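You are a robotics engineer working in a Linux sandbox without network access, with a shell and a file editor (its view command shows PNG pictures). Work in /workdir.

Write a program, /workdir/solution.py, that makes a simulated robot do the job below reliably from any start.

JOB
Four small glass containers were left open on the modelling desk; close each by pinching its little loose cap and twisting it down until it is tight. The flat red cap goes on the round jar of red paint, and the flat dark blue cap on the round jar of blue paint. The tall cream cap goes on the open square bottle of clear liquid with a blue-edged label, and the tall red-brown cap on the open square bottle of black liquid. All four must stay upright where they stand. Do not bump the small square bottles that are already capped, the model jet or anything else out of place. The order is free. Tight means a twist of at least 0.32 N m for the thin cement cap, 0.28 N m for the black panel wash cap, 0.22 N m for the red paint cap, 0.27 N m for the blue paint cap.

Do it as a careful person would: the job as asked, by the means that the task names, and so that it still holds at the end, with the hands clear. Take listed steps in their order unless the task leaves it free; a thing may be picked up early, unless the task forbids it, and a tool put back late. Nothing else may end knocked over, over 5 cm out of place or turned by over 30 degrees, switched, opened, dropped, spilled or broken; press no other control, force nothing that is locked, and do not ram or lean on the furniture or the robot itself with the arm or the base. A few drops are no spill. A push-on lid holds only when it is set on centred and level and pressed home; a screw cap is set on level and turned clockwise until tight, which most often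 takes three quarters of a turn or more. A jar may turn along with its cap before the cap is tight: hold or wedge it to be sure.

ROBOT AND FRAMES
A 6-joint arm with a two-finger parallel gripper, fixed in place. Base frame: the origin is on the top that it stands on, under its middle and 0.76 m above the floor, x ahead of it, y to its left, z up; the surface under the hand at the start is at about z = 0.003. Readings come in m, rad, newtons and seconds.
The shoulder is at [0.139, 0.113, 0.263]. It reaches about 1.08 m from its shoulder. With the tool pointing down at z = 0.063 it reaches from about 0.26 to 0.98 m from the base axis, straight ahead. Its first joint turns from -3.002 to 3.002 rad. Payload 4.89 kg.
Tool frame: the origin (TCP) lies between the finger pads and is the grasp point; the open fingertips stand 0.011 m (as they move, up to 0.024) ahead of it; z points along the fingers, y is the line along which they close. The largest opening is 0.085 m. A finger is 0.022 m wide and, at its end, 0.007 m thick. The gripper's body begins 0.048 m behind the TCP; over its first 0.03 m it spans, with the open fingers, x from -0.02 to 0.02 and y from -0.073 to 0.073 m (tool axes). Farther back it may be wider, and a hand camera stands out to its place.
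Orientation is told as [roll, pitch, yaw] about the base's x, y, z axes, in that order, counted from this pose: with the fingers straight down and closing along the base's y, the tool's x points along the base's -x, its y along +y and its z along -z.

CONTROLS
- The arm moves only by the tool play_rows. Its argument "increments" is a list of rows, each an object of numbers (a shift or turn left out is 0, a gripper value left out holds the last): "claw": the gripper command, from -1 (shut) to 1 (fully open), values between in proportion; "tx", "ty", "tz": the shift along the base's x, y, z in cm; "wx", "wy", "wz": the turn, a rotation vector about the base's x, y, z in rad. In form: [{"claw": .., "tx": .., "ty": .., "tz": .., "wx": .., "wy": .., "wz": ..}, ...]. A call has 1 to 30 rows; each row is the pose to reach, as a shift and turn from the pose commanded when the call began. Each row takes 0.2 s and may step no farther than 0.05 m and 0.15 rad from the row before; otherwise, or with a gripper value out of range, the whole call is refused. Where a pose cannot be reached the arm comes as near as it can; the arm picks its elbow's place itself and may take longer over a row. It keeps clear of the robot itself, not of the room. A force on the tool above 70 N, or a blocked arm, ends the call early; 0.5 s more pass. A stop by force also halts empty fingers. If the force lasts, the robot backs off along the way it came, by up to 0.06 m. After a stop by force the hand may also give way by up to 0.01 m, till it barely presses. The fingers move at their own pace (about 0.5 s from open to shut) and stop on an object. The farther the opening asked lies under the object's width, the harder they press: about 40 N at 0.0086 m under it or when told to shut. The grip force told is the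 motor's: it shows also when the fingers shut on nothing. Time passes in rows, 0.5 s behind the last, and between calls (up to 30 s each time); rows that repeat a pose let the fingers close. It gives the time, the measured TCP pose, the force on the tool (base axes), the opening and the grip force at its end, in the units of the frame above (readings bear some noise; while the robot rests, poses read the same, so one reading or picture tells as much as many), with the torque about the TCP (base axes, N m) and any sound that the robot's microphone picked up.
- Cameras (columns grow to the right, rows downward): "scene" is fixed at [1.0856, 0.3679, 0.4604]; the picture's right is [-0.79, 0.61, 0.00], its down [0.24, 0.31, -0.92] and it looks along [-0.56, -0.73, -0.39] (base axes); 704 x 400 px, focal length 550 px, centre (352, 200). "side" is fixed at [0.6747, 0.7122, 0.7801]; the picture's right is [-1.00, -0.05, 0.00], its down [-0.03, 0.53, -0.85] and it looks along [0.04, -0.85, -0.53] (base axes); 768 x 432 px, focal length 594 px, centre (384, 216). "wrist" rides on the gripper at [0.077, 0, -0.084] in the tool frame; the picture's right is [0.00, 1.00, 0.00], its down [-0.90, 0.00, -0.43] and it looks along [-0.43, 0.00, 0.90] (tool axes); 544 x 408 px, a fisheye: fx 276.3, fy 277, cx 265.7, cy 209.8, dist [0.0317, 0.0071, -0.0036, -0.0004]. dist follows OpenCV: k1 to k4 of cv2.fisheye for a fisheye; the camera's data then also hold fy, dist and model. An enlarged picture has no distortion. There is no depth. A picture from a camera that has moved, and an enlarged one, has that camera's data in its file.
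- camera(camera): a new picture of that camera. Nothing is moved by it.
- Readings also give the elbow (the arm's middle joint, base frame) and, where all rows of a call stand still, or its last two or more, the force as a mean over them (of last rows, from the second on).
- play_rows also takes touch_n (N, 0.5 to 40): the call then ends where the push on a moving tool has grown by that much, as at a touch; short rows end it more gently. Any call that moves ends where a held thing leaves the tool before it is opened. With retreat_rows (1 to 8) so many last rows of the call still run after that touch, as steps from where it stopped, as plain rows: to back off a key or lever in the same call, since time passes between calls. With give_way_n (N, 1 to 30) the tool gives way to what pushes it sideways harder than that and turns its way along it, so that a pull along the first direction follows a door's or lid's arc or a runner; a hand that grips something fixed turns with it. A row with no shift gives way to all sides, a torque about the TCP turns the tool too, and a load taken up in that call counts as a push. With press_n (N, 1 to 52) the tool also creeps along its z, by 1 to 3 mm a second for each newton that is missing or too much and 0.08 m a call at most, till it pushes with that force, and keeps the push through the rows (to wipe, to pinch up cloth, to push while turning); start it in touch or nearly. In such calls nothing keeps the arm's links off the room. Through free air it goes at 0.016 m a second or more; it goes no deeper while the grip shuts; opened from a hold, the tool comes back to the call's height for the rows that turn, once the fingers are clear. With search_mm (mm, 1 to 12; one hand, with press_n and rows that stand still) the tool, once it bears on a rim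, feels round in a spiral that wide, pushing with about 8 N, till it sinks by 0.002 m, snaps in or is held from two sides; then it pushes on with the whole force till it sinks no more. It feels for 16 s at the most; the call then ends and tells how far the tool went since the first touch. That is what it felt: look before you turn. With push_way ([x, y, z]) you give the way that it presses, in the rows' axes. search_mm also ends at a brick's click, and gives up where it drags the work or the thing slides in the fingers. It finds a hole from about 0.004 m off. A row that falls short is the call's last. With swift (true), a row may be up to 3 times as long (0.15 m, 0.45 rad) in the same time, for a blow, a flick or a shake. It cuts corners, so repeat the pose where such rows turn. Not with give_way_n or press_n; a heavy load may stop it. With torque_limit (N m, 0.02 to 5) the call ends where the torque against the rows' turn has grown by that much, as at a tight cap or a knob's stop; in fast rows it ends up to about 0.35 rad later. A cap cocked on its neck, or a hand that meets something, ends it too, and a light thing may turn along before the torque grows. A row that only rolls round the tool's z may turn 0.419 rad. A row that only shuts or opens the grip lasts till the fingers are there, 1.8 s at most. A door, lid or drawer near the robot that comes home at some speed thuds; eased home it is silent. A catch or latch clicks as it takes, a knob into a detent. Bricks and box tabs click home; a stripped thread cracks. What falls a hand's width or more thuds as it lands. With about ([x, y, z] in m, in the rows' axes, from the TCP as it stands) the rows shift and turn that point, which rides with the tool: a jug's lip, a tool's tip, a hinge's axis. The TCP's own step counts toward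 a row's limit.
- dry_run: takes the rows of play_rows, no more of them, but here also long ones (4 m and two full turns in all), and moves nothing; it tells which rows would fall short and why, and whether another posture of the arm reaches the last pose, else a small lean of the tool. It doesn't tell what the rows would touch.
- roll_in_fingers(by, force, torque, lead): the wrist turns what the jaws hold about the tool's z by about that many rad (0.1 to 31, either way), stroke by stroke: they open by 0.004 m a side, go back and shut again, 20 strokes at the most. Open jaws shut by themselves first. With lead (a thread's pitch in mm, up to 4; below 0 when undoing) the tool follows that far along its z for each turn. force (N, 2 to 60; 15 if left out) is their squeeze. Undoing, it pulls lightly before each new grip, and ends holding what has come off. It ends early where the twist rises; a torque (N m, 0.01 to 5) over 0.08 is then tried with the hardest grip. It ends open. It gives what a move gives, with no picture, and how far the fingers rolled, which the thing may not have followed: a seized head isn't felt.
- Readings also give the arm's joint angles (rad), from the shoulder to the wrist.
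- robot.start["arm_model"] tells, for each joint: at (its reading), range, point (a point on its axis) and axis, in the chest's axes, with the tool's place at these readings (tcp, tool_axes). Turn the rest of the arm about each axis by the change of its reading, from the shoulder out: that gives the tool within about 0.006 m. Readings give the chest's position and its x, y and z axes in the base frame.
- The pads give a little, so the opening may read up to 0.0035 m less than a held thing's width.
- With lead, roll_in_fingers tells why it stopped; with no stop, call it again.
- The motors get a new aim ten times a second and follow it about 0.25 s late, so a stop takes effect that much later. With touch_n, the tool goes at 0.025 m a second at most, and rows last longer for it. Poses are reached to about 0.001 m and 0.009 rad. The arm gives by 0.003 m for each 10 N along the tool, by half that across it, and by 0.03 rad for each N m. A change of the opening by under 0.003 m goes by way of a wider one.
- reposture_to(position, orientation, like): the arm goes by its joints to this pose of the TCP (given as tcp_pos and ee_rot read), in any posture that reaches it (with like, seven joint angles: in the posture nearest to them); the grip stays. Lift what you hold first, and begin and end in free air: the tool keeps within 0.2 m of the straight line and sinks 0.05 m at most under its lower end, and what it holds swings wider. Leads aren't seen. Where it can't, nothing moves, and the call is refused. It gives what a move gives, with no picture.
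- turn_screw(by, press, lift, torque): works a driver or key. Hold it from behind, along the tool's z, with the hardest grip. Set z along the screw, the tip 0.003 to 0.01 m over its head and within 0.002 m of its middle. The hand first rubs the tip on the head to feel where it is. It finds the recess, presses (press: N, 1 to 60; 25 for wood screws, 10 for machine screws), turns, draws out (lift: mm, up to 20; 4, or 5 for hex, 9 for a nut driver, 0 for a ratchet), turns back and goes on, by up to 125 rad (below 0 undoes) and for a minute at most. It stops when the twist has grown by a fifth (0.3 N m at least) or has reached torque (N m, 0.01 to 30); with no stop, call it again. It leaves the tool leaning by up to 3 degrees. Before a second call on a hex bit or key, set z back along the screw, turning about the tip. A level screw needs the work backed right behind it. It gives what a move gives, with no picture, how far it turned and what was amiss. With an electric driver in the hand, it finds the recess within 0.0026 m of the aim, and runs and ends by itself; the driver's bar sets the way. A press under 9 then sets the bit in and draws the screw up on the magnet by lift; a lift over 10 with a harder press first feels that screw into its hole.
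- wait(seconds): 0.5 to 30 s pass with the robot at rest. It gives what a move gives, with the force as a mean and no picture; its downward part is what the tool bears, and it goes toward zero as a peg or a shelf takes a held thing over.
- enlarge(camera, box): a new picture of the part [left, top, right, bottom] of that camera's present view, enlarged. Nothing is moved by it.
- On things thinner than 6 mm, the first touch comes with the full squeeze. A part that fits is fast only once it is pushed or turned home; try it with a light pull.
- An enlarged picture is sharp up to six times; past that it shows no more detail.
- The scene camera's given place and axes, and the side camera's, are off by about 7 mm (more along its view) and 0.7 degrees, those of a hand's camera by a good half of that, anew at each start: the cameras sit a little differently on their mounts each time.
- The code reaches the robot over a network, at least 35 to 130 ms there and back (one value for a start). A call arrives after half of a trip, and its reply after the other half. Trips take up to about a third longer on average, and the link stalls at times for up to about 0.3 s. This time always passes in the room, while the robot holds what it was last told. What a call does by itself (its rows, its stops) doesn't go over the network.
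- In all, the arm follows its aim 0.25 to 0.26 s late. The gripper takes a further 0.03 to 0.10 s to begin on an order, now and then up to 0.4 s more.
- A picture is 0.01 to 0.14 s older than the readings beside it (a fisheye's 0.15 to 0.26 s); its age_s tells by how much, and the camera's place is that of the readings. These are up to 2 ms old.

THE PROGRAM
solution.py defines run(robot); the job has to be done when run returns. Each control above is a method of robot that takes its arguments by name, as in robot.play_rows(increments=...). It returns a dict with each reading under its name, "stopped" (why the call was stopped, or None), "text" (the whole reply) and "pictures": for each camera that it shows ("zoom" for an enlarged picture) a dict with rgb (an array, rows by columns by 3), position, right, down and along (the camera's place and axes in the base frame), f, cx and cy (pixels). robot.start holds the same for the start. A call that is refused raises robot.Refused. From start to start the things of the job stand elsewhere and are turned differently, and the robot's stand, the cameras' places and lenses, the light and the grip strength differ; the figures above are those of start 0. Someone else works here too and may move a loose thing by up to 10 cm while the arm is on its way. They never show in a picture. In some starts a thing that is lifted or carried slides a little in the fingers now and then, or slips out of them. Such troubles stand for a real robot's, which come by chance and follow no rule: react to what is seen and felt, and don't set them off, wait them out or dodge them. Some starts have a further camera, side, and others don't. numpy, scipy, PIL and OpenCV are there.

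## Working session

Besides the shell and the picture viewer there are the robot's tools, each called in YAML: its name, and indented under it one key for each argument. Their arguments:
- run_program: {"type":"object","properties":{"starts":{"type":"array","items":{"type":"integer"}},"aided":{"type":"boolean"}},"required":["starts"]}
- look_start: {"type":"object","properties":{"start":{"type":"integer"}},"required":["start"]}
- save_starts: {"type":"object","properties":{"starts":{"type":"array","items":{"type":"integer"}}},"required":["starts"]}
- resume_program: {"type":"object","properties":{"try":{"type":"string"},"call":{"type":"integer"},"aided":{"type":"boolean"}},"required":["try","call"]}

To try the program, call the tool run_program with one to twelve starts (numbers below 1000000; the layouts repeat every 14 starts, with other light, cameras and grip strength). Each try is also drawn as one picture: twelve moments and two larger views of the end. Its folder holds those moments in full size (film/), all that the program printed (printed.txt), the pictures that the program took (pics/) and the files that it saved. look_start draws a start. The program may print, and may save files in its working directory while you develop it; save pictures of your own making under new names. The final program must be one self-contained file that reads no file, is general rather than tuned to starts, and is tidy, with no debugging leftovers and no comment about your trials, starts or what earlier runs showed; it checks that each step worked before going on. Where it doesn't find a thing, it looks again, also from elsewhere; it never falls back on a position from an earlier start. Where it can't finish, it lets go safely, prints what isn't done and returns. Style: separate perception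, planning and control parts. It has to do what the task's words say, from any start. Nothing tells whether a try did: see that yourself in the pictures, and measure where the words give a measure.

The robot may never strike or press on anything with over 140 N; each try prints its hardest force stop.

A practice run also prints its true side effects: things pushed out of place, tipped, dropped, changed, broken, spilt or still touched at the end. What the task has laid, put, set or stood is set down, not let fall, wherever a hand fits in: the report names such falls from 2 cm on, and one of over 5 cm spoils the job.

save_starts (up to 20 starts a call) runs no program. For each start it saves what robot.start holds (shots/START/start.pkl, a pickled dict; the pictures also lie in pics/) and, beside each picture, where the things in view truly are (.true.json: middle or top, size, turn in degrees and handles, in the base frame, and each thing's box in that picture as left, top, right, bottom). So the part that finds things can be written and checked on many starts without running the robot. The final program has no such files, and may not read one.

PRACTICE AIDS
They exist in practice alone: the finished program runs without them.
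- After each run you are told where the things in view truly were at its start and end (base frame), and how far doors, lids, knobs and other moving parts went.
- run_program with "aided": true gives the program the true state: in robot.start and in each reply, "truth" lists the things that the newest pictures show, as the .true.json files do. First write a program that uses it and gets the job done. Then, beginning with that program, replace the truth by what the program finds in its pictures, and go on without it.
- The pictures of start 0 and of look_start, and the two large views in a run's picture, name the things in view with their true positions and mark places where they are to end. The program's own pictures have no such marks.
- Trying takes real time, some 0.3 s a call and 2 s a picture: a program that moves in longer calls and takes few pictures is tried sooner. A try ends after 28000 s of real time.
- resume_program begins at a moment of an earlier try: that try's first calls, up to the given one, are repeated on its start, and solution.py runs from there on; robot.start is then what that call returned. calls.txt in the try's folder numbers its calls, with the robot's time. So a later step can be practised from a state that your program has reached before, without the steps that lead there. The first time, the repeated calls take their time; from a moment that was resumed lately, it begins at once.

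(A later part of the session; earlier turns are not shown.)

View /workdir/runs/053_start130/film.png

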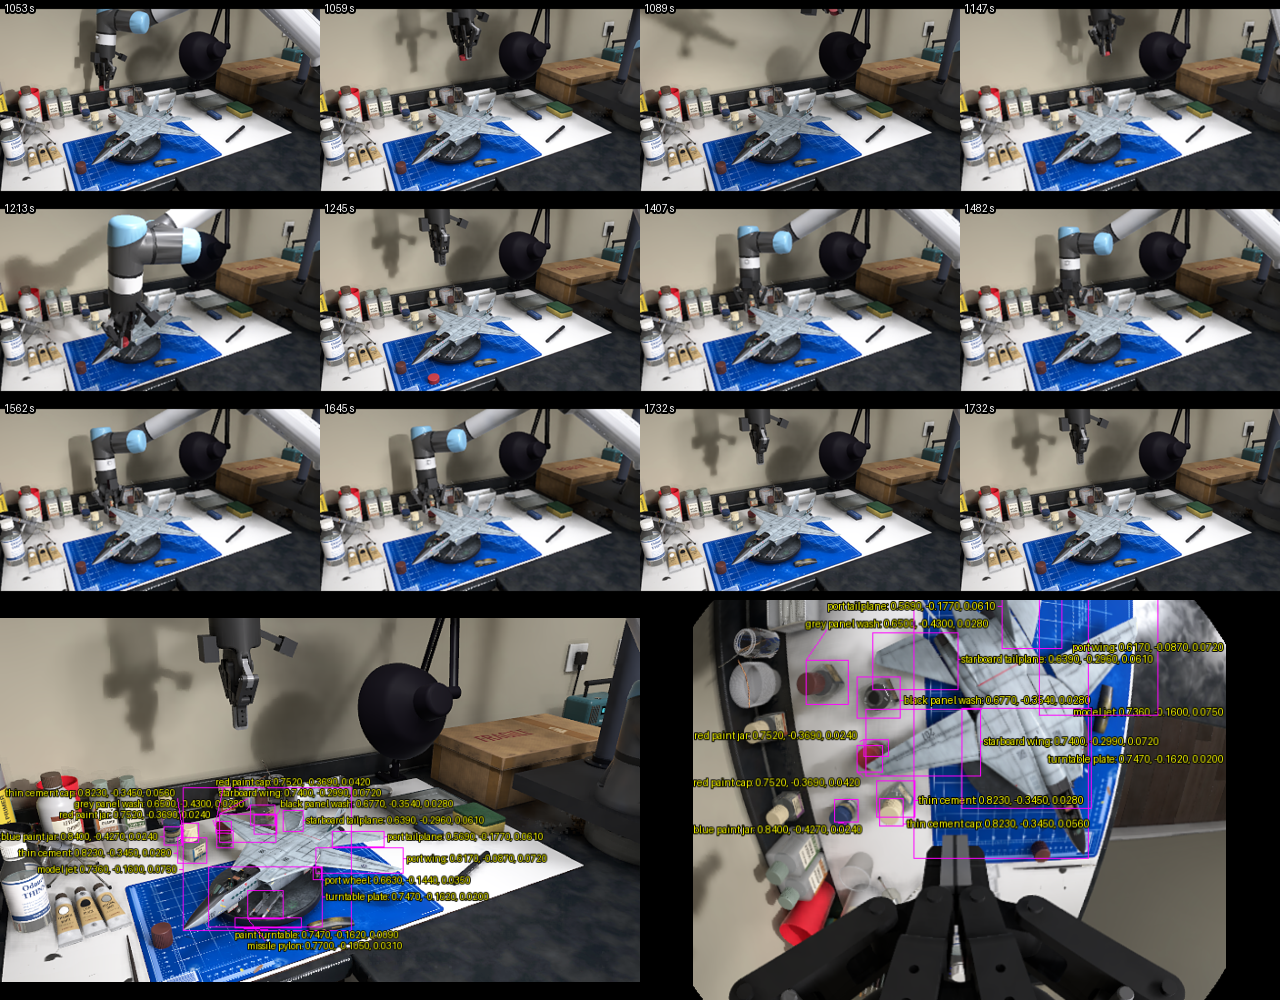

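run_program:
  starts: [141,142,143,144,146,147,148]

```text
start 141: the program ran to its end; ended at 1696 s after 693 calls; force stops 0; side effects: none; picture: runs/054_start141/film.png
truly, at the start (base frame, m): black panel wash middle [0.772, -0.445, 0.028], turned -167.0 degrees; thin cement middle [0.698, -0.439, 0.028], turned -98.0 degrees; red paint jar middle [0.66, -0.354, 0.024], turned 23.0 degrees; blue paint jar middle [0.834, -0.456, 0.024], turned -48.0 degrees; grey panel wash middle [0.6, -0.43, 0.028], turned -150.0 degrees; desk lamp arm middle [0.204, -0.402, 0.309], turned to 0.0 degrees (shut 0.0, open 75.0); desk lamp plug middle [0.04, -0.574, 0.155], turned -180.0 degrees; desk lamp shade middle [0.395, -0.19, 0.283], turned to 0.0 degrees (shut 0.0, open 45.0); paint dish middle [0.3, -0.43, 0.013], turned 180.0 degrees; pipette middle [0.442, -0.487, 0.029], turned -97.0 degrees; pipette middle [0.449, -0.461, 0.036], turned -90.0 degrees; pipette middle [0.444, -0.444, 0.039], turned 135.0 degrees; desk lamp key middle [0.2, -0.543, 0.012], slid to -0.0 (shut 0.0, open 0.002); pipette middle [0.453, -0.481, 0.033], turned -89.0 degrees; pipette middle [0.441, -0.478, 0.024], turned -93.0 degrees; pipette middle [0.444, -0.457, 0.026], turned -93.0 degrees
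truly, at the end (base frame, m): black panel wash middle [0.763, -0.448, 0.028], turned -160.0 degrees; thin cement middle [0.693, -0.433, 0.028], turned -92.0 degrees; red paint jar middle [0.661, -0.347, 0.024], turned 10.0 degrees; blue paint jar middle [0.835, -0.454, 0.024], turned -65.0 degrees; grey panel wash middle [0.6, -0.43, 0.028], turned -150.0 degrees; model jet middle [0.686, -0.159, 0.075], turned -150.0 degrees; port wing middle [0.567, -0.087, 0.072], turned -138.0 degrees; starboard wing middle [0.69, -0.298, 0.072], turned 18.0 degrees; missile pylon middle [0.72, -0.105, 0.031], turned -136.0 degrees; port wheel middle [0.613, -0.144, 0.035], turned -150.0 degrees; turntable plate middle [0.697, -0.162, 0.02], turned to -0.0 degrees (shut 0.0, open 360.0); paint turntable middle [0.697, -0.162, 0.009], turned 180.0 degrees; work mat middle [0.679, -0.148, 0.004], turned 180.0 degrees; port tailplane middle [0.519, -0.177, 0.061], turned to 0.0 degrees (shut 0.0, open 16.0); starboard tailplane middle [0.589, -0.296, 0.061], turned to 0.0 degrees (shut 0.0, open 16.0); cockpit canopy middle [0.64, -0.044, 0.012], turned 172.0 degrees
truly, parts that move: desk lamp arm turns from 0 (shut) to 75 (open) degrees: 0 at the start, 0 to 0 on the way, 0 at the end; desk lamp shade turns from 0 (shut) to 45 (open) degrees: 0 at the start, 0 to 0 on the way, 0 at the end; desk lamp key slides from 0 (shut) to 2 (open) mm: -0 at the start, -0 to -0 on the way, -0 at the end; port tailplane turns from 0 (shut) to 16 (open) degrees: 0 at the start, 0 to 0 on the way, 0 at the end; starboard tailplane turns from 0 (shut) to 16 (open) degrees: 0 at the start, 0 to 0 on the way, 0 at the end; turntable plate turns from 0 (shut) to 360 (open) degrees: -0 at the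 start, -0 to -0 on the way, -0 at the end; port wing spar turns from 48 (shut) to 0 (open) degrees: 0 at the start, 0 to 0 on the way, 0 at the end; airbrush trigger slides from 0 (shut) to 3 (open) mm: -0 at the start, -0 to -0 on the way, -0 at the end
red paint jar: closed and tight
blue paint jar: closed and tight
black panel wash: closed and tight
thin cement: closed and tight

start 142: the program ran to its end; ended at 1252 s after 656 calls; force stops 0; side effects: none; picture: runs/054_start142/film.png
truly, at the start (base frame, m): black panel wash middle [0.735, -0.45, 0.028], turned -29.0 degrees; thin cement middle [0.831, -0.459, 0.028], turned 71.0 degrees; red paint jar middle [0.782, -0.384, 0.024], turned 73.0 degrees; blue paint jar middle [0.89, -0.33, 0.024], turned 180.0 degrees; grey panel wash middle [0.6, -0.43, 0.028], turned -150.0 degrees; desk lamp arm middle [0.204, -0.402, 0.309], turned to 0.0 degrees (shut 0.0, open 75.0); desk lamp shade middle [0.395, -0.19, 0.283], turned to 0.0 degrees (shut 0.0, open 45.0); desk lamp plug middle [0.04, -0.574, 0.155], turned -180.0 degrees; pipette middle [0.444, -0.444, 0.039], turned 135.0 degrees; pipette middle [0.449, -0.461, 0.036], turned -90.0 degrees; pipette middle [0.442, -0.487, 0.029], turned -97.0 degrees; pipette middle [0.453, -0.481, 0.033], turned -89.0 degrees; paint dish middle [0.3, -0.43, 0.013], turned 180.0 degrees; pipette middle [0.441, -0.478, 0.024], turned -93.0 degrees; pipette middle [0.444, -0.457, 0.026], turned -93.0 degrees; pipette middle [0.442, -0.469, 0.036], turned -92.0 degrees
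truly, at the end (base frame, m): black panel wash middle [0.736, -0.449, 0.028], turned -26.0 degrees; thin cement middle [0.831, -0.452, 0.028], turned 84.0 degrees; red paint jar middle [0.779, -0.384, 0.024], turned 65.0 degrees; blue paint jar middle [0.891, -0.329, 0.024], turned 164.0 degrees; grey panel wash middle [0.6, -0.43, 0.028], turned -150.0 degrees; model jet middle [0.686, -0.159, 0.075], turned -150.0 degrees; port wing middle [0.567, -0.087, 0.072], turned -138.0 degrees; starboard wing middle [0.69, -0.298, 0.072], turned 18.0 degrees; missile pylon middle [0.72, -0.105, 0.031], turned -136.0 degrees; port wheel middle [0.613, -0.144, 0.035], turned -150.0 degrees; turntable plate middle [0.697, -0.162, 0.02], turned to 0.0 degrees (shut 0.0, open 360.0); paint turntable middle [0.697, -0.162, 0.009], turned 180.0 degrees; work mat middle [0.679, -0.148, 0.004], turned 180.0 degrees; port tailplane middle [0.519, -0.177, 0.061], turned to 0.0 degrees (shut 0.0, open 16.0); starboard tailplane middle [0.589, -0.296, 0.061], turned to 0.0 degrees (shut 0.0, open 16.0); cockpit canopy middle [0.64, -0.044, 0.012], turned 172.0 degrees
truly, parts that move: desk lamp arm turns from 0 (shut) to 75 (open) degrees: 0 at the start, 0 to 0 on the way, 0 at the end; desk lamp shade turns from 0 (shut) to 45 (open) degrees: 0 at the start, 0 to 0 on the way, 0 at the end; port tailplane turns from 0 (shut) to 16 (open) degrees: 0 at the start, 0 to 0 on the way, 0 at the end; starboard tailplane turns from 0 (shut) to 16 (open) degrees: 0 at the start, 0 to 0 on the way, 0 at the end; turntable plate turns from 0 (shut) to 360 (open) degrees: -0 at the start, -0 to -0 on the way, 0 at the end; port wing spar turns from 48 (shut) to 0 (open) degrees: 0 at the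 start, 0 to 0 on the way, 0 at the end; speaker key slides from 0 (shut) to 2 (open) mm: -0 at the start, -0 to -0 on the way, -0 at the end; airbrush trigger slides from 0 (shut) to 3 (open) mm: -0 at the start, -0 to -0 on the way, -0 at the end
red paint jar: closed and tight
blue paint jar: closed and tight
black panel wash: closed and tight
thin cement: closed and tight

start 143: the program ran to its end; ended at 1316 s after 665 calls; force stops 0; side effects: none; picture: runs/054_start143/film.png
truly, at the start (base frame, m): black panel wash middle [0.785, -0.346, 0.028], turned -176.0 degrees; thin cement middle [0.828, -0.405, 0.028], turned 58.0 degrees; red paint jar middle [0.758, -0.451, 0.024], turned -13.0 degrees; blue paint jar middle [0.939, -0.112, 0.024], turned 7.0 degrees; grey panel wash middle [0.6, -0.43, 0.028], turned -150.0 degrees; desk lamp arm middle [0.204, -0.402, 0.309], turned to 0.0 degrees (shut 0.0, open 75.0); pipette middle [0.449, -0.461, 0.036], turned -90.0 degrees; pipette middle [0.442, -0.469, 0.036], turned -92.0 degrees; pipette middle [0.453, -0.481, 0.033], turned -89.0 degrees; pipette middle [0.444, -0.444, 0.039], turned 135.0 degrees; pipette middle [0.449, -0.443, 0.031], turned 107.0 degrees; pipette middle [0.442, -0.487, 0.029], turned -97.0 degrees; desk lamp shade middle [0.395, -0.19, 0.283], turned to 0.0 degrees (shut 0.0, open 45.0); paint stirrer middle [0.536, -0.528, 0.056], turned 180.0 degrees; pipette middle [0.444, -0.472, 0.029], turned -96.0 degrees; pipette middle [0.445, -0.45, 0.027], turned -93.0 degrees
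truly, at the end (base frame, m): black panel wash middle [0.785, -0.345, 0.028], turned -174.0 degrees; thin cement middle [0.826, -0.398, 0.028], turned 65.0 degrees; red paint jar middle [0.759, -0.451, 0.024], turned -22.0 degrees; blue paint jar middle [0.939, -0.11, 0.024], turned -8.0 degrees; grey panel wash middle [0.6, -0.43, 0.028], turned -150.0 degrees; model jet middle [0.686, -0.159, 0.075], turned -150.0 degrees; port wing middle [0.567, -0.087, 0.072], turned -138.0 degrees; starboard wing middle [0.69, -0.298, 0.072], turned 18.0 degrees; missile pylon middle [0.72, -0.105, 0.031], turned -136.0 degrees; port wheel middle [0.613, -0.144, 0.035], turned -150.0 degrees; turntable plate middle [0.697, -0.162, 0.02], turned to -0.0 degrees (shut 0.0, open 360.0); paint turntable middle [0.697, -0.162, 0.009], turned 180.0 degrees; work mat middle [0.679, -0.148, 0.004], turned 180.0 degrees; port tailplane middle [0.519, -0.177, 0.061], turned to 0.0 degrees (shut 0.0, open 16.0); starboard tailplane middle [0.589, -0.296, 0.061], turned to 0.0 degrees (shut 0.0, open 16.0); cockpit canopy middle [0.64, -0.044, 0.012], turned 172.0 degrees
truly, parts that move: desk lamp arm turns from 0 (shut) to 75 (open) degrees: 0 at the start, 0 to 0 on the way, 0 at the end; desk lamp shade turns from 0 (shut) to 45 (open) degrees: 0 at the start, 0 to 0 on the way, 0 at the end; port tailplane turns from 0 (shut) to 16 (open) degrees: 0 at the start, 0 to 0 on the way, 0 at the end; starboard tailplane turns from 0 (shut) to 16 (open) degrees: 0 at the start, 0 to 0 on the way, 0 at the end; turntable plate turns from 0 (shut) to 360 (open) degrees: -0 at the start, -0 to -0 on the way, -0 at the end; port wing spar turns from 48 (shut) to 0 (open) degrees: 0 at the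 start, 0 to 0 on the way, 0 at the end; speaker key slides from 0 (shut) to 2 (open) mm: -0 at the start, -0 to -0 on the way, -0 at the end; airbrush trigger slides from 0 (shut) to 3 (open) mm: -0 at the start, -0 to -0 on the way, -0 at the end
red paint jar: closed and tight
blue paint jar: closed and tight
black panel wash: closed and tight
thin cement: closed and tight

start 144: the program ran to its end; ended at 1353 s after 700 calls; force stops 0; side effects: none; picture: runs/054_start144/film.png
truly, at the start (base frame, m): black panel wash middle [0.677, -0.354, 0.028], turned -159.0 degrees; thin cement middle [0.818, -0.352, 0.028], turned -160.0 degrees; red paint jar middle [0.767, -0.444, 0.024], turned 127.0 degrees; blue paint jar middle [0.838, -0.427, 0.024], turned 170.0 degrees; grey panel wash middle [0.65, -0.43, 0.028], turned -150.0 degrees; desk lamp shade middle [0.445, -0.19, 0.283], turned to 0.0 degrees (shut 0.0, open 45.0); port wing middle [0.617, -0.087, 0.072], turned -138.0 degrees; port tailplane middle [0.569, -0.177, 0.061], turned to 0.0 degrees (shut 0.0, open 16.0); port wheel middle [0.663, -0.144, 0.035], turned -150.0 degrees; model jet middle [0.736, -0.159, 0.075], turned -150.0 degrees; cockpit canopy middle [0.69, -0.044, 0.012], turned 172.0 degrees; missile pylon middle [0.77, -0.105, 0.031], turned -136.0 degrees; masking marker middle [0.393, -0.073, 0.009], turned -180.0 degrees; turntable plate middle [0.747, -0.162, 0.02], turned to -0.0 degrees (shut 0.0, open 360.0); work mat middle [0.729, -0.148, 0.004], turned 180.0 degrees; starboard tailplane middle [0.639, -0.296, 0.061], turned to 0.0 degrees (shut 0.0, open 16.0)
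truly, at the end (base frame, m): black panel wash middle [0.675, -0.355, 0.028], turned -157.0 degrees; thin cement middle [0.815, -0.352, 0.028], turned -146.0 degrees; red paint jar middle [0.765, -0.445, 0.024], turned 117.0 degrees; blue paint jar middle [0.838, -0.425, 0.024], turned 150.0 degrees; grey panel wash middle [0.65, -0.43, 0.028], turned -150.0 degrees; model jet middle [0.736, -0.159, 0.075], turned -150.0 degrees; port wing middle [0.617, -0.087, 0.072], turned -138.0 degrees; starboard wing middle [0.74, -0.298, 0.072], turned 18.0 degrees; missile pylon middle [0.77, -0.105, 0.031], turned -136.0 degrees; port wheel middle [0.663, -0.144, 0.035], turned -150.0 degrees; turntable plate middle [0.747, -0.162, 0.02], turned to 0.0 degrees (shut 0.0, open 360.0); paint turntable middle [0.747, -0.162, 0.009], turned 180.0 degrees; work mat middle [0.729, -0.148, 0.004], turned 180.0 degrees; port tailplane middle [0.569, -0.177, 0.061], turned to 0.0 degrees (shut 0.0, open 16.0); starboard tailplane middle [0.639, -0.296, 0.061], turned to 0.0 degrees (shut 0.0, open 16.0); desk lamp shade middle [0.445, -0.19, 0.283], turned to 0.0 degrees (shut 0.0, open 45.0)
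truly, parts that move: desk lamp shade turns from 0 (shut) to 45 (open) degrees: 0 at the start, 0 to 0 on the way, 0 at the end; port tailplane turns from 0 (shut) to 16 (open) degrees: 0 at the start, 0 to 0 on the way, 0 at the end; turntable plate turns from 0 (shut) to 360 (open) degrees: -0 at the start, -0 to -0 on the way, 0 at the end; starboard tailplane turns from 0 (shut) to 16 (open) degrees: 0 at the start, 0 to 0 on the way, 0 at the end; port wing spar turns from 48 (shut) to 0 (open) degrees: 0 at the start, 0 to 0 on the way, 0 at the end; airbrush trigger slides from 0 (shut) to 3 (open) mm: -0 at the start, -0 to -0 on the way, -0 at the end; starboard wing spar turns from 48 (shut) to 0 (open) degrees: 0 at the start, 0 to 0 on the way, 0 at the end
red paint jar: closed and tight
blue paint jar: closed and tight
black panel wash: closed and tight
thin cement: closed and tight

start 146: the program ran to its end; ended at 1370 s after 713 calls; force stops 0; side effects: none; picture: runs/054_start146/film.png
truly, at the start (base frame, m): black panel wash middle [0.723, -0.425, 0.028], turned -47.0 degrees; thin cement middle [0.826, -0.404, 0.028], turned 42.0 degrees; red paint jar middle [0.668, -0.357, 0.024], turned 99.0 degrees; blue paint jar middle [0.883, -0.356, 0.024], turned -91.0 degrees; grey panel wash middle [0.6, -0.43, 0.028], turned -150.0 degrees; desk lamp shade middle [0.395, -0.19, 0.283], turned to 0.0 degrees (shut 0.0, open 45.0); port wing middle [0.567, -0.087, 0.072], turned -138.0 degrees; port tailplane middle [0.519, -0.177, 0.061], turned to 0.0 degrees (shut 0.0, open 16.0); masking marker middle [0.343, -0.073, 0.009], turned -180.0 degrees; cockpit canopy middle [0.64, -0.044, 0.012], turned 172.0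 degrees; port wheel middle [0.613, -0.144, 0.035], turned -150.0 degrees; model jet middle [0.686, -0.159, 0.075], turned -150.0 degrees; lid middle [0.293, -0.092, 0.009], turned 179.0 degrees; missile pylon middle [0.72, -0.105, 0.031], turned -136.0 degrees; work mat middle [0.679, -0.148, 0.004], turned 180.0 degrees; turntable plate middle [0.697, -0.162, 0.02], turned to -0.0 degrees (shut 0.0, open 360.0)
truly, at the end (base frame, m): black panel wash middle [0.722, -0.424, 0.028], turned -39.0 degrees; thin cement middle [0.825, -0.405, 0.028], turned 45.0 degrees; red paint jar middle [0.67, -0.354, 0.024], turned 86.0 degrees; blue paint jar middle [0.883, -0.357, 0.024], turned -108.0 degrees; grey panel wash middle [0.6, -0.43, 0.028], turned -150.0 degrees; model jet middle [0.686, -0.159, 0.075], turned -150.0 degrees; port wing middle [0.567, -0.087, 0.072], turned -138.0 degrees; starboard wing middle [0.69, -0.298, 0.072], turned 18.0 degrees; missile pylon middle [0.72, -0.105, 0.031], turned -136.0 degrees; port wheel middle [0.613, -0.144, 0.035], turned -150.0 degrees; turntable plate middle [0.697, -0.162, 0.02], turned to -0.0 degrees (shut 0.0, open 360.0); paint turntable middle [0.697, -0.162, 0.009], turned 180.0 degrees; work mat middle [0.679, -0.148, 0.004], turned 180.0 degrees; port tailplane middle [0.519, -0.177, 0.061], turned to 0.0 degrees (shut 0.0, open 16.0); starboard tailplane middle [0.589, -0.296, 0.061], turned to 0.0 degrees (shut 0.0, open 16.0); cockpit canopy middle [0.64, -0.044, 0.012], turned 172.0 degrees
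truly, parts that move: desk lamp shade turns from 0 (shut) to 45 (open) degrees: 0 at the start, 0 to 0 on the way, 0 at the end; port tailplane turns from 0 (shut) to 16 (open) degrees: 0 at the start, 0 to 0 on the way, 0 at the end; turntable plate turns from 0 (shut) to 360 (open) degrees: -0 at the start, -0 to -0 on the way, -0 at the end; starboard tailplane turns from 0 (shut) to 16 (open) degrees: 0 at the start, 0 to 0 on the way, 0 at the end; port wing spar turns from 48 (shut) to 0 (open) degrees: 0 at the start, 0 to 0 on the way, 0 at the end; airbrush trigger slides from 0 (shut) to 3 (open) mm: -0 at the start, -0 to -0 on the way, -0 at the end; speaker key slides from 0 (shut) to 2 (open) mm: -0 at the start, -0 to -0 on the way, -0 at the end; starboard wing spar turns from 48 (shut) to 0 (open) degrees: 0 at the start, 0 to 0 on the way, 0 at the end
red paint jar: closed and tight
blue paint jar: closed and tight
black panel wash: closed and tight
thin cement: closed and tight

start 147: the program ran to its end; ended at 1384 s after 665 calls; force stops 0; side effects: none; picture: runs/054_start147/film.png
truly, at the start (base frame, m): black panel wash middle [0.734, -0.383, 0.028], turned -16.0 degrees; thin cement middle [0.638, -0.358, 0.028], turned 170.0 degrees; red paint jar middle [0.533, -0.39, 0.024], turned -147.0 degrees; blue paint jar middle [0.89, -0.33, 0.024], turned 180.0 degrees; grey panel wash middle [0.6, -0.43, 0.028], turned -150.0 degrees; pipette middle [0.449, -0.443, 0.031], turned 107.0 degrees; pipette middle [0.442, -0.469, 0.036], turned -92.0 degrees; grey panel wash cap middle [0.6, -0.43, 0.056], turned -150.0 degrees; pipette middle [0.444, -0.444, 0.039], turned 135.0 degrees; pipette middle [0.445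, -0.45, 0.027], turned -93.0 degrees; pipette middle [0.449, -0.461, 0.036], turned -90.0 degrees; pipette middle [0.45, -0.466, 0.027], turned -91.0 degrees; pipette middle [0.444, -0.472, 0.029], turned -96.0 degrees; pipette middle [0.453, -0.481, 0.033], turned -89.0 degrees; pipette middle [0.442, -0.444, 0.02], turned -92.0 degrees; paint stirrer middle [0.536, -0.528, 0.056], turned 180.0 degrees
truly, at the end (base frame, m): black panel wash middle [0.733, -0.383, 0.028], turned -13.0 degrees; thin cement middle [0.634, -0.352, 0.028], turned -176.0 degrees; red paint jar middle [0.532, -0.391, 0.024], turned -160.0 degrees; blue paint jar middle [0.892, -0.33, 0.024], turned 163.0 degrees; grey panel wash middle [0.6, -0.43, 0.028], turned -150.0 degrees; model jet middle [0.686, -0.159, 0.075], turned -150.0 degrees; port wing middle [0.567, -0.087, 0.072], turned -138.0 degrees; starboard wing middle [0.69, -0.298, 0.072], turned 18.0 degrees; missile pylon middle [0.72, -0.105, 0.031], turned -136.0 degrees; port wheel middle [0.613, -0.144, 0.035], turned -150.0 degrees; turntable plate middle [0.697, -0.162, 0.02], turned to 0.0 degrees (shut 0.0, open 360.0); paint turntable middle [0.697, -0.162, 0.009], turned -180.0 degrees; work mat middle [0.679, -0.148, 0.004], turned -180.0 degrees; port tailplane middle [0.519, -0.177, 0.061], turned to 0.0 degrees (shut 0.0, open 16.0); starboard tailplane middle [0.589, -0.296, 0.061], turned to 0.0 degrees (shut 0.0, open 16.0); cockpit canopy middle [0.64, -0.044, 0.012], turned 173.0 degrees
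truly, parts that move: desk lamp shade turns from 0 (shut) to 45 (open) degrees: 0 at the start, 0 to 0 on the way, 0 at the end; port tailplane turns from 0 (shut) to 16 (open) degrees: 0 at the start, 0 to 0 on the way, 0 at the end; starboard tailplane turns from 0 (shut) to 16 (open) degrees: 0 at the start, 0 to 0 on the way, 0 at the end; turntable plate turns from 0 (shut) to 360 (open) degrees: -0 at the start, -0 to -0 on the way, 0 at the end; port wing spar turns from 48 (shut) to 0 (open) degrees: 0 at the start, 0 to 0 on the way, 0 at the end; speaker key slides from 0 (shut) to 2 (open) mm: -0 at the start, -0 to -0 on the way, -0 at the end; airbrush trigger slides from 0 (shut) to 3 (open) mm: -0 at the start, -0 to -0 on the way, -0 at the end; starboard wing spar turns from 48 (shut) to 0 (open) degrees: 0 at the start, 0 to 0 on the way, 0 at the end
red paint jar: closed and tight
blue paint jar: closed and tight
black panel wash: closed and tight
thin cement: closed and tight

start 148: the program ran to its end; ended at 1142 s after 579 calls; force stops 0; side effects: none; picture: runs/054_start148/film.png
truly, at the start (base frame, m): black panel wash middle [0.767, -0.473, 0.028], turned -133.0 degrees; thin cement middle [0.823, -0.369, 0.028], turned -147.0 degrees; red paint jar middle [0.701, -0.411, 0.024], turned -46.0 degrees; blue paint jar middle [0.89, -0.33, 0.024], turned 180.0 degrees; grey panel wash middle [0.6, -0.43, 0.028], turned -150.0 degrees; desk lamp arm middle [0.204, -0.402, 0.309], turned to 0.0 degrees (shut 0.0, open 75.0); desk lamp shade middle [0.395, -0.19, 0.283], turned to 0.0 degrees (shut 0.0, open 45.0); pipette middle [0.449, -0.461, 0.036], turned -90.0 degrees; pipette middle [0.444, -0.444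, 0.039], turned 135.0 degrees; pipette middle [0.453, -0.481, 0.033], turned -89.0 degrees; pipette middle [0.442, -0.469, 0.036], turned -92.0 degrees; pipette middle [0.442, -0.487, 0.029], turned -97.0 degrees; pipette middle [0.449, -0.443, 0.031], turned 107.0 degrees; pipette middle [0.444, -0.457, 0.026], turned -93.0 degrees; pipette middle [0.441, -0.478, 0.024], turned -93.0 degrees; pipette middle [0.444, -0.472, 0.029], turned -96.0 degrees
truly, at the end (base frame, m): black panel wash middle [0.768, -0.475, 0.028], turned -130.0 degrees; thin cement middle [0.824, -0.37, 0.028], turned -145.0 degrees; red paint jar middle [0.7, -0.415, 0.024], turned -52.0 degrees; blue paint jar middle [0.892, -0.329, 0.024], turned 164.0 degrees; grey panel wash middle [0.6, -0.43, 0.028], turned -150.0 degrees; model jet middle [0.686, -0.159, 0.075], turned -150.0 degrees; port wing middle [0.567, -0.087, 0.072], turned -138.0 degrees; starboard wing middle [0.69, -0.298, 0.072], turned 18.0 degrees; missile pylon middle [0.72, -0.105, 0.031], turned -136.0 degrees; port wheel middle [0.613, -0.144, 0.035], turned -150.0 degrees; turntable plate middle [0.697, -0.162, 0.02], turned to -0.0 degrees (shut 0.0, open 360.0); paint turntable middle [0.697, -0.162, 0.009], turned 180.0 degrees; work mat middle [0.679, -0.148, 0.004], turned 180.0 degrees; port tailplane middle [0.519, -0.177, 0.061], turned to 0.0 degrees (shut 0.0, open 16.0); starboard tailplane middle [0.589, -0.296, 0.061], turned to 0.0 degrees (shut 0.0, open 16.0); cockpit canopy middle [0.64, -0.044, 0.012], turned 172.0 degrees
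truly, parts that move: desk lamp arm turns from 0 (shut) to 75 (open) degrees: 0 at the start, 0 to 0 on the way, 0 at the end; desk lamp shade turns from 0 (shut) to 45 (open) degrees: 0 at the start, 0 to 0 on the way, 0 at the end; port tailplane turns from 0 (shut) to 16 (open) degrees: 0 at the start, 0 to 0 on the way, 0 at the end; starboard tailplane turns from 0 (shut) to 16 (open) degrees: 0 at the start, 0 to 0 on the way, 0 at the end; turntable plate turns from 0 (shut) to 360 (open) degrees: -0 at the start, -0 to -0 on the way, -0 at the end; port wing spar turns from 48 (shut) to 0 (open) degrees: 0 at the start, 0 to 0 on the way, 0 at the end; speaker key slides from 0 (shut) to 2 (open) mm: -0 at the start, -0 to -0 on the way, -0 at the end; airbrush trigger slides from 0 (shut) to 3 (open) mm: -0 at the start, -0 to -0 on the way, -0 at the end
red paint jar: closed and tight
blue paint jar: closed and tight
black panel wash: closed and tight
thin cement: closed and tight
```

```bash
cd /workdir && md5sum solution.py && python dev/ends.py runs/054_start* | tail -5; cat dev/ends.py
```

```text
85b58e7cb4998aa95c1f9fe0a076cc24  solution.py
# the last scene frame of each try, cropped round the four containers
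import sys,glob,cv2,json,numpy as np,re
sys.path.insert(0,'/workdir/dev')
from load import *
ims=[]
for run in sys.argv[1:]:
    n=int(run.split('start')[1]); fs=sorted(glob.glob(run+'/film/*.png'))
    f=[x for x in fs if 'end' not in x][-1]; im=cv2.imread(f)[...,::-1]
    p=json.load(open(run+'/pics/000_scene.json')); p['rgb']=cv2.imread(run+'/pics/000_scene.png'); v=View(p)
    px=v.project(desk(n,[[0.5,-0.4,0.0],[0.94,-0.33,0],[0.85,-0.48,0.09],[0.6,-0.45,0.09],[0.88,-0.2,0]]))*im.shape[1]/v.size[0]
    c=(px.min(0)+px.max(0))/2; w=max(np.ptp(px[:,0])+40,2*np.ptp(px[:,1])+20); x0,y0=int(max(c[0]-w/2,0)),int(max(c[1]-w/4,0))
    t=cv2.resize(im[y0:y0+int(w/2),x0:x0+int(w)],(760,380),interpolation=cv2.INTER_CUBIC).copy(); cv2.putText(t,str(n),(5,25),0,0.9,(255,255,0),2); ims.append(t)
grid_of(ims,2,'/workdir/tmp/a.png')
```

View /workdir/tmp/a.png

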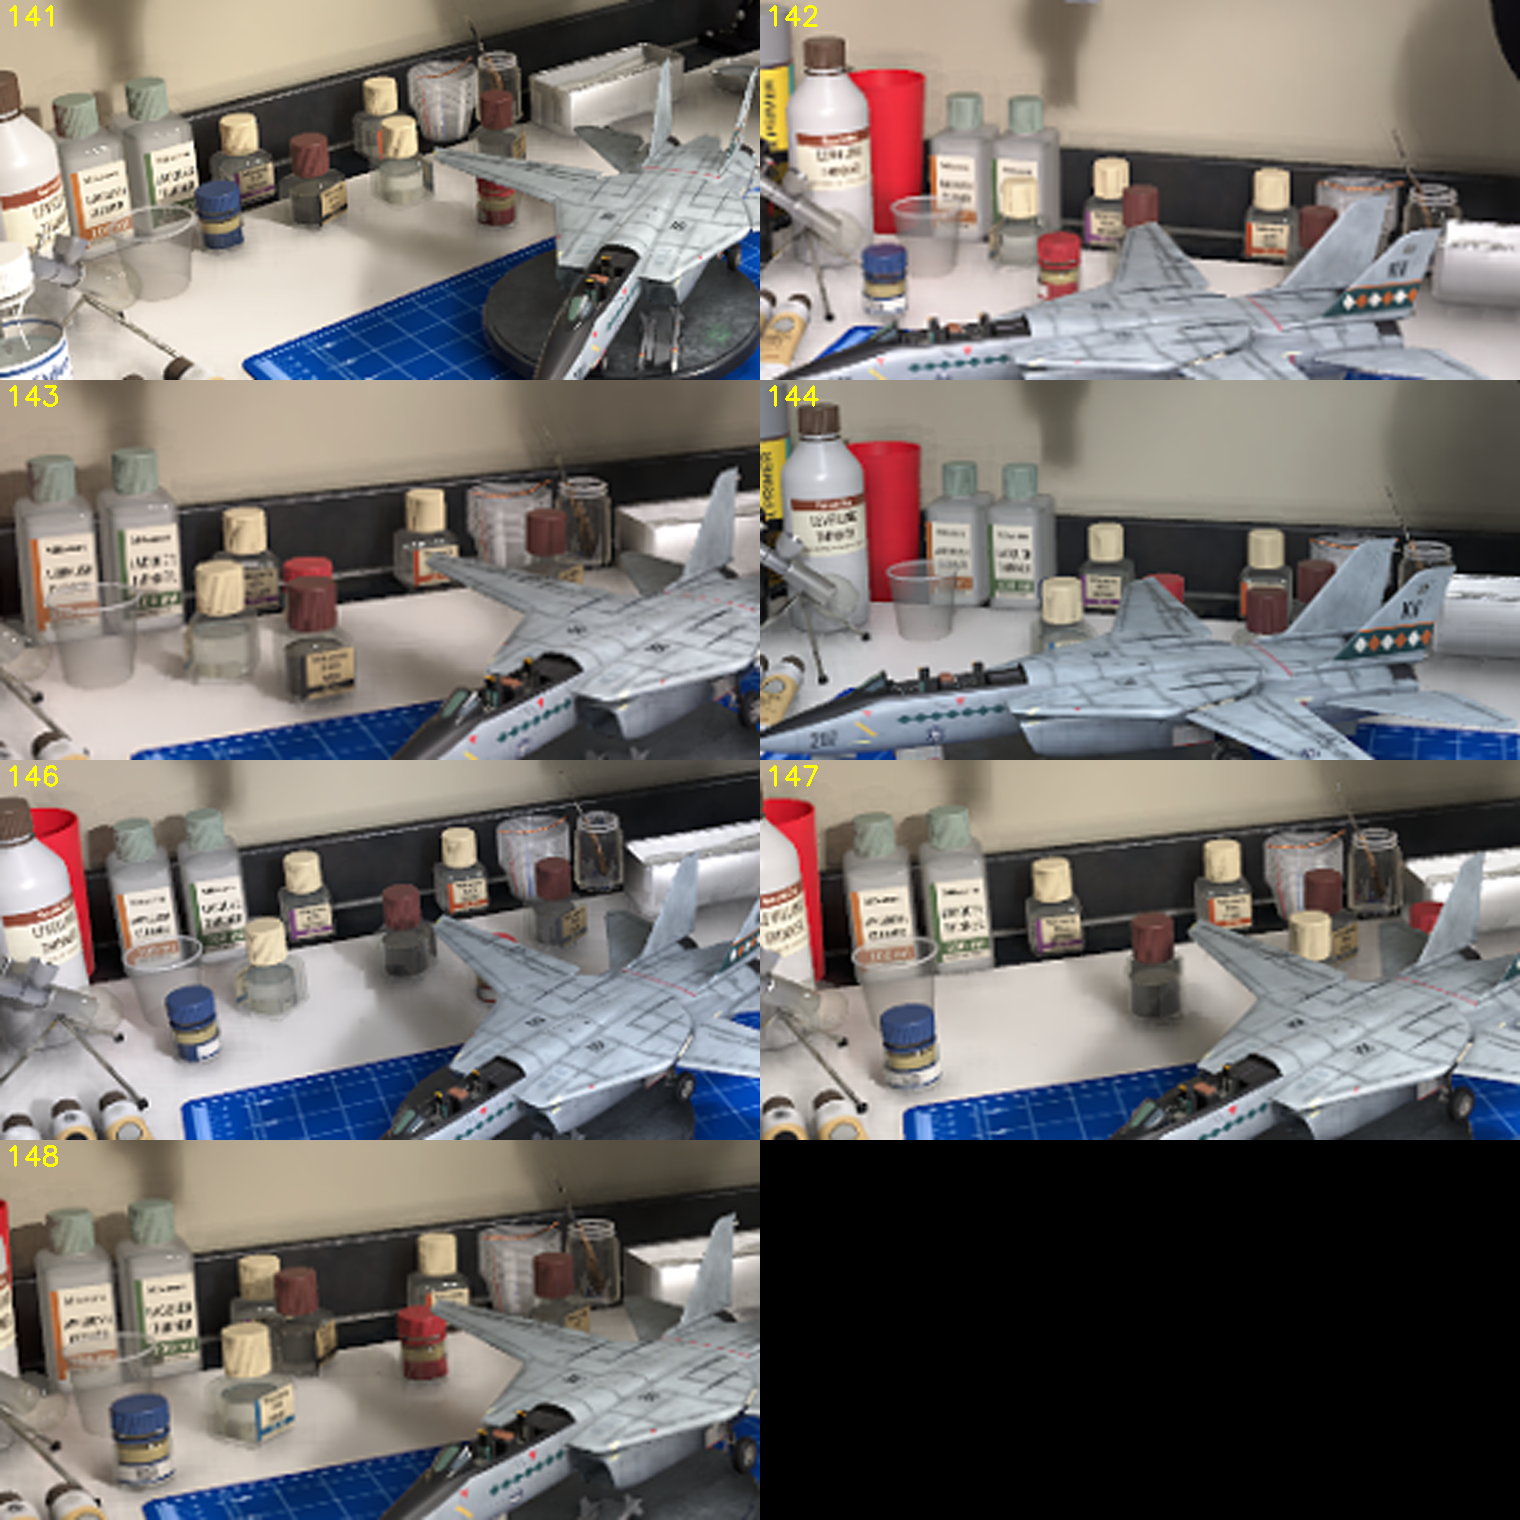

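```bash
cd /workdir && ls runs/054_start144/film | tail -4; python - <<'E'
import cv2,numpy as np
ims=[cv2.imread(f'runs/054_start{n}/film.png')[600:1000] for n in (143,144,146)]
cv2.imwrite('tmp/b.png',np.vstack(ims))
E
ls runs/054_start144/pics | tail -3
```

```text
08_819s.png
09_1066s.png
10_1187s.png
11_1353s.png
729_zoom.png
750_zoom.json
750_zoom.png
```

View /workdir/tmp/b.png

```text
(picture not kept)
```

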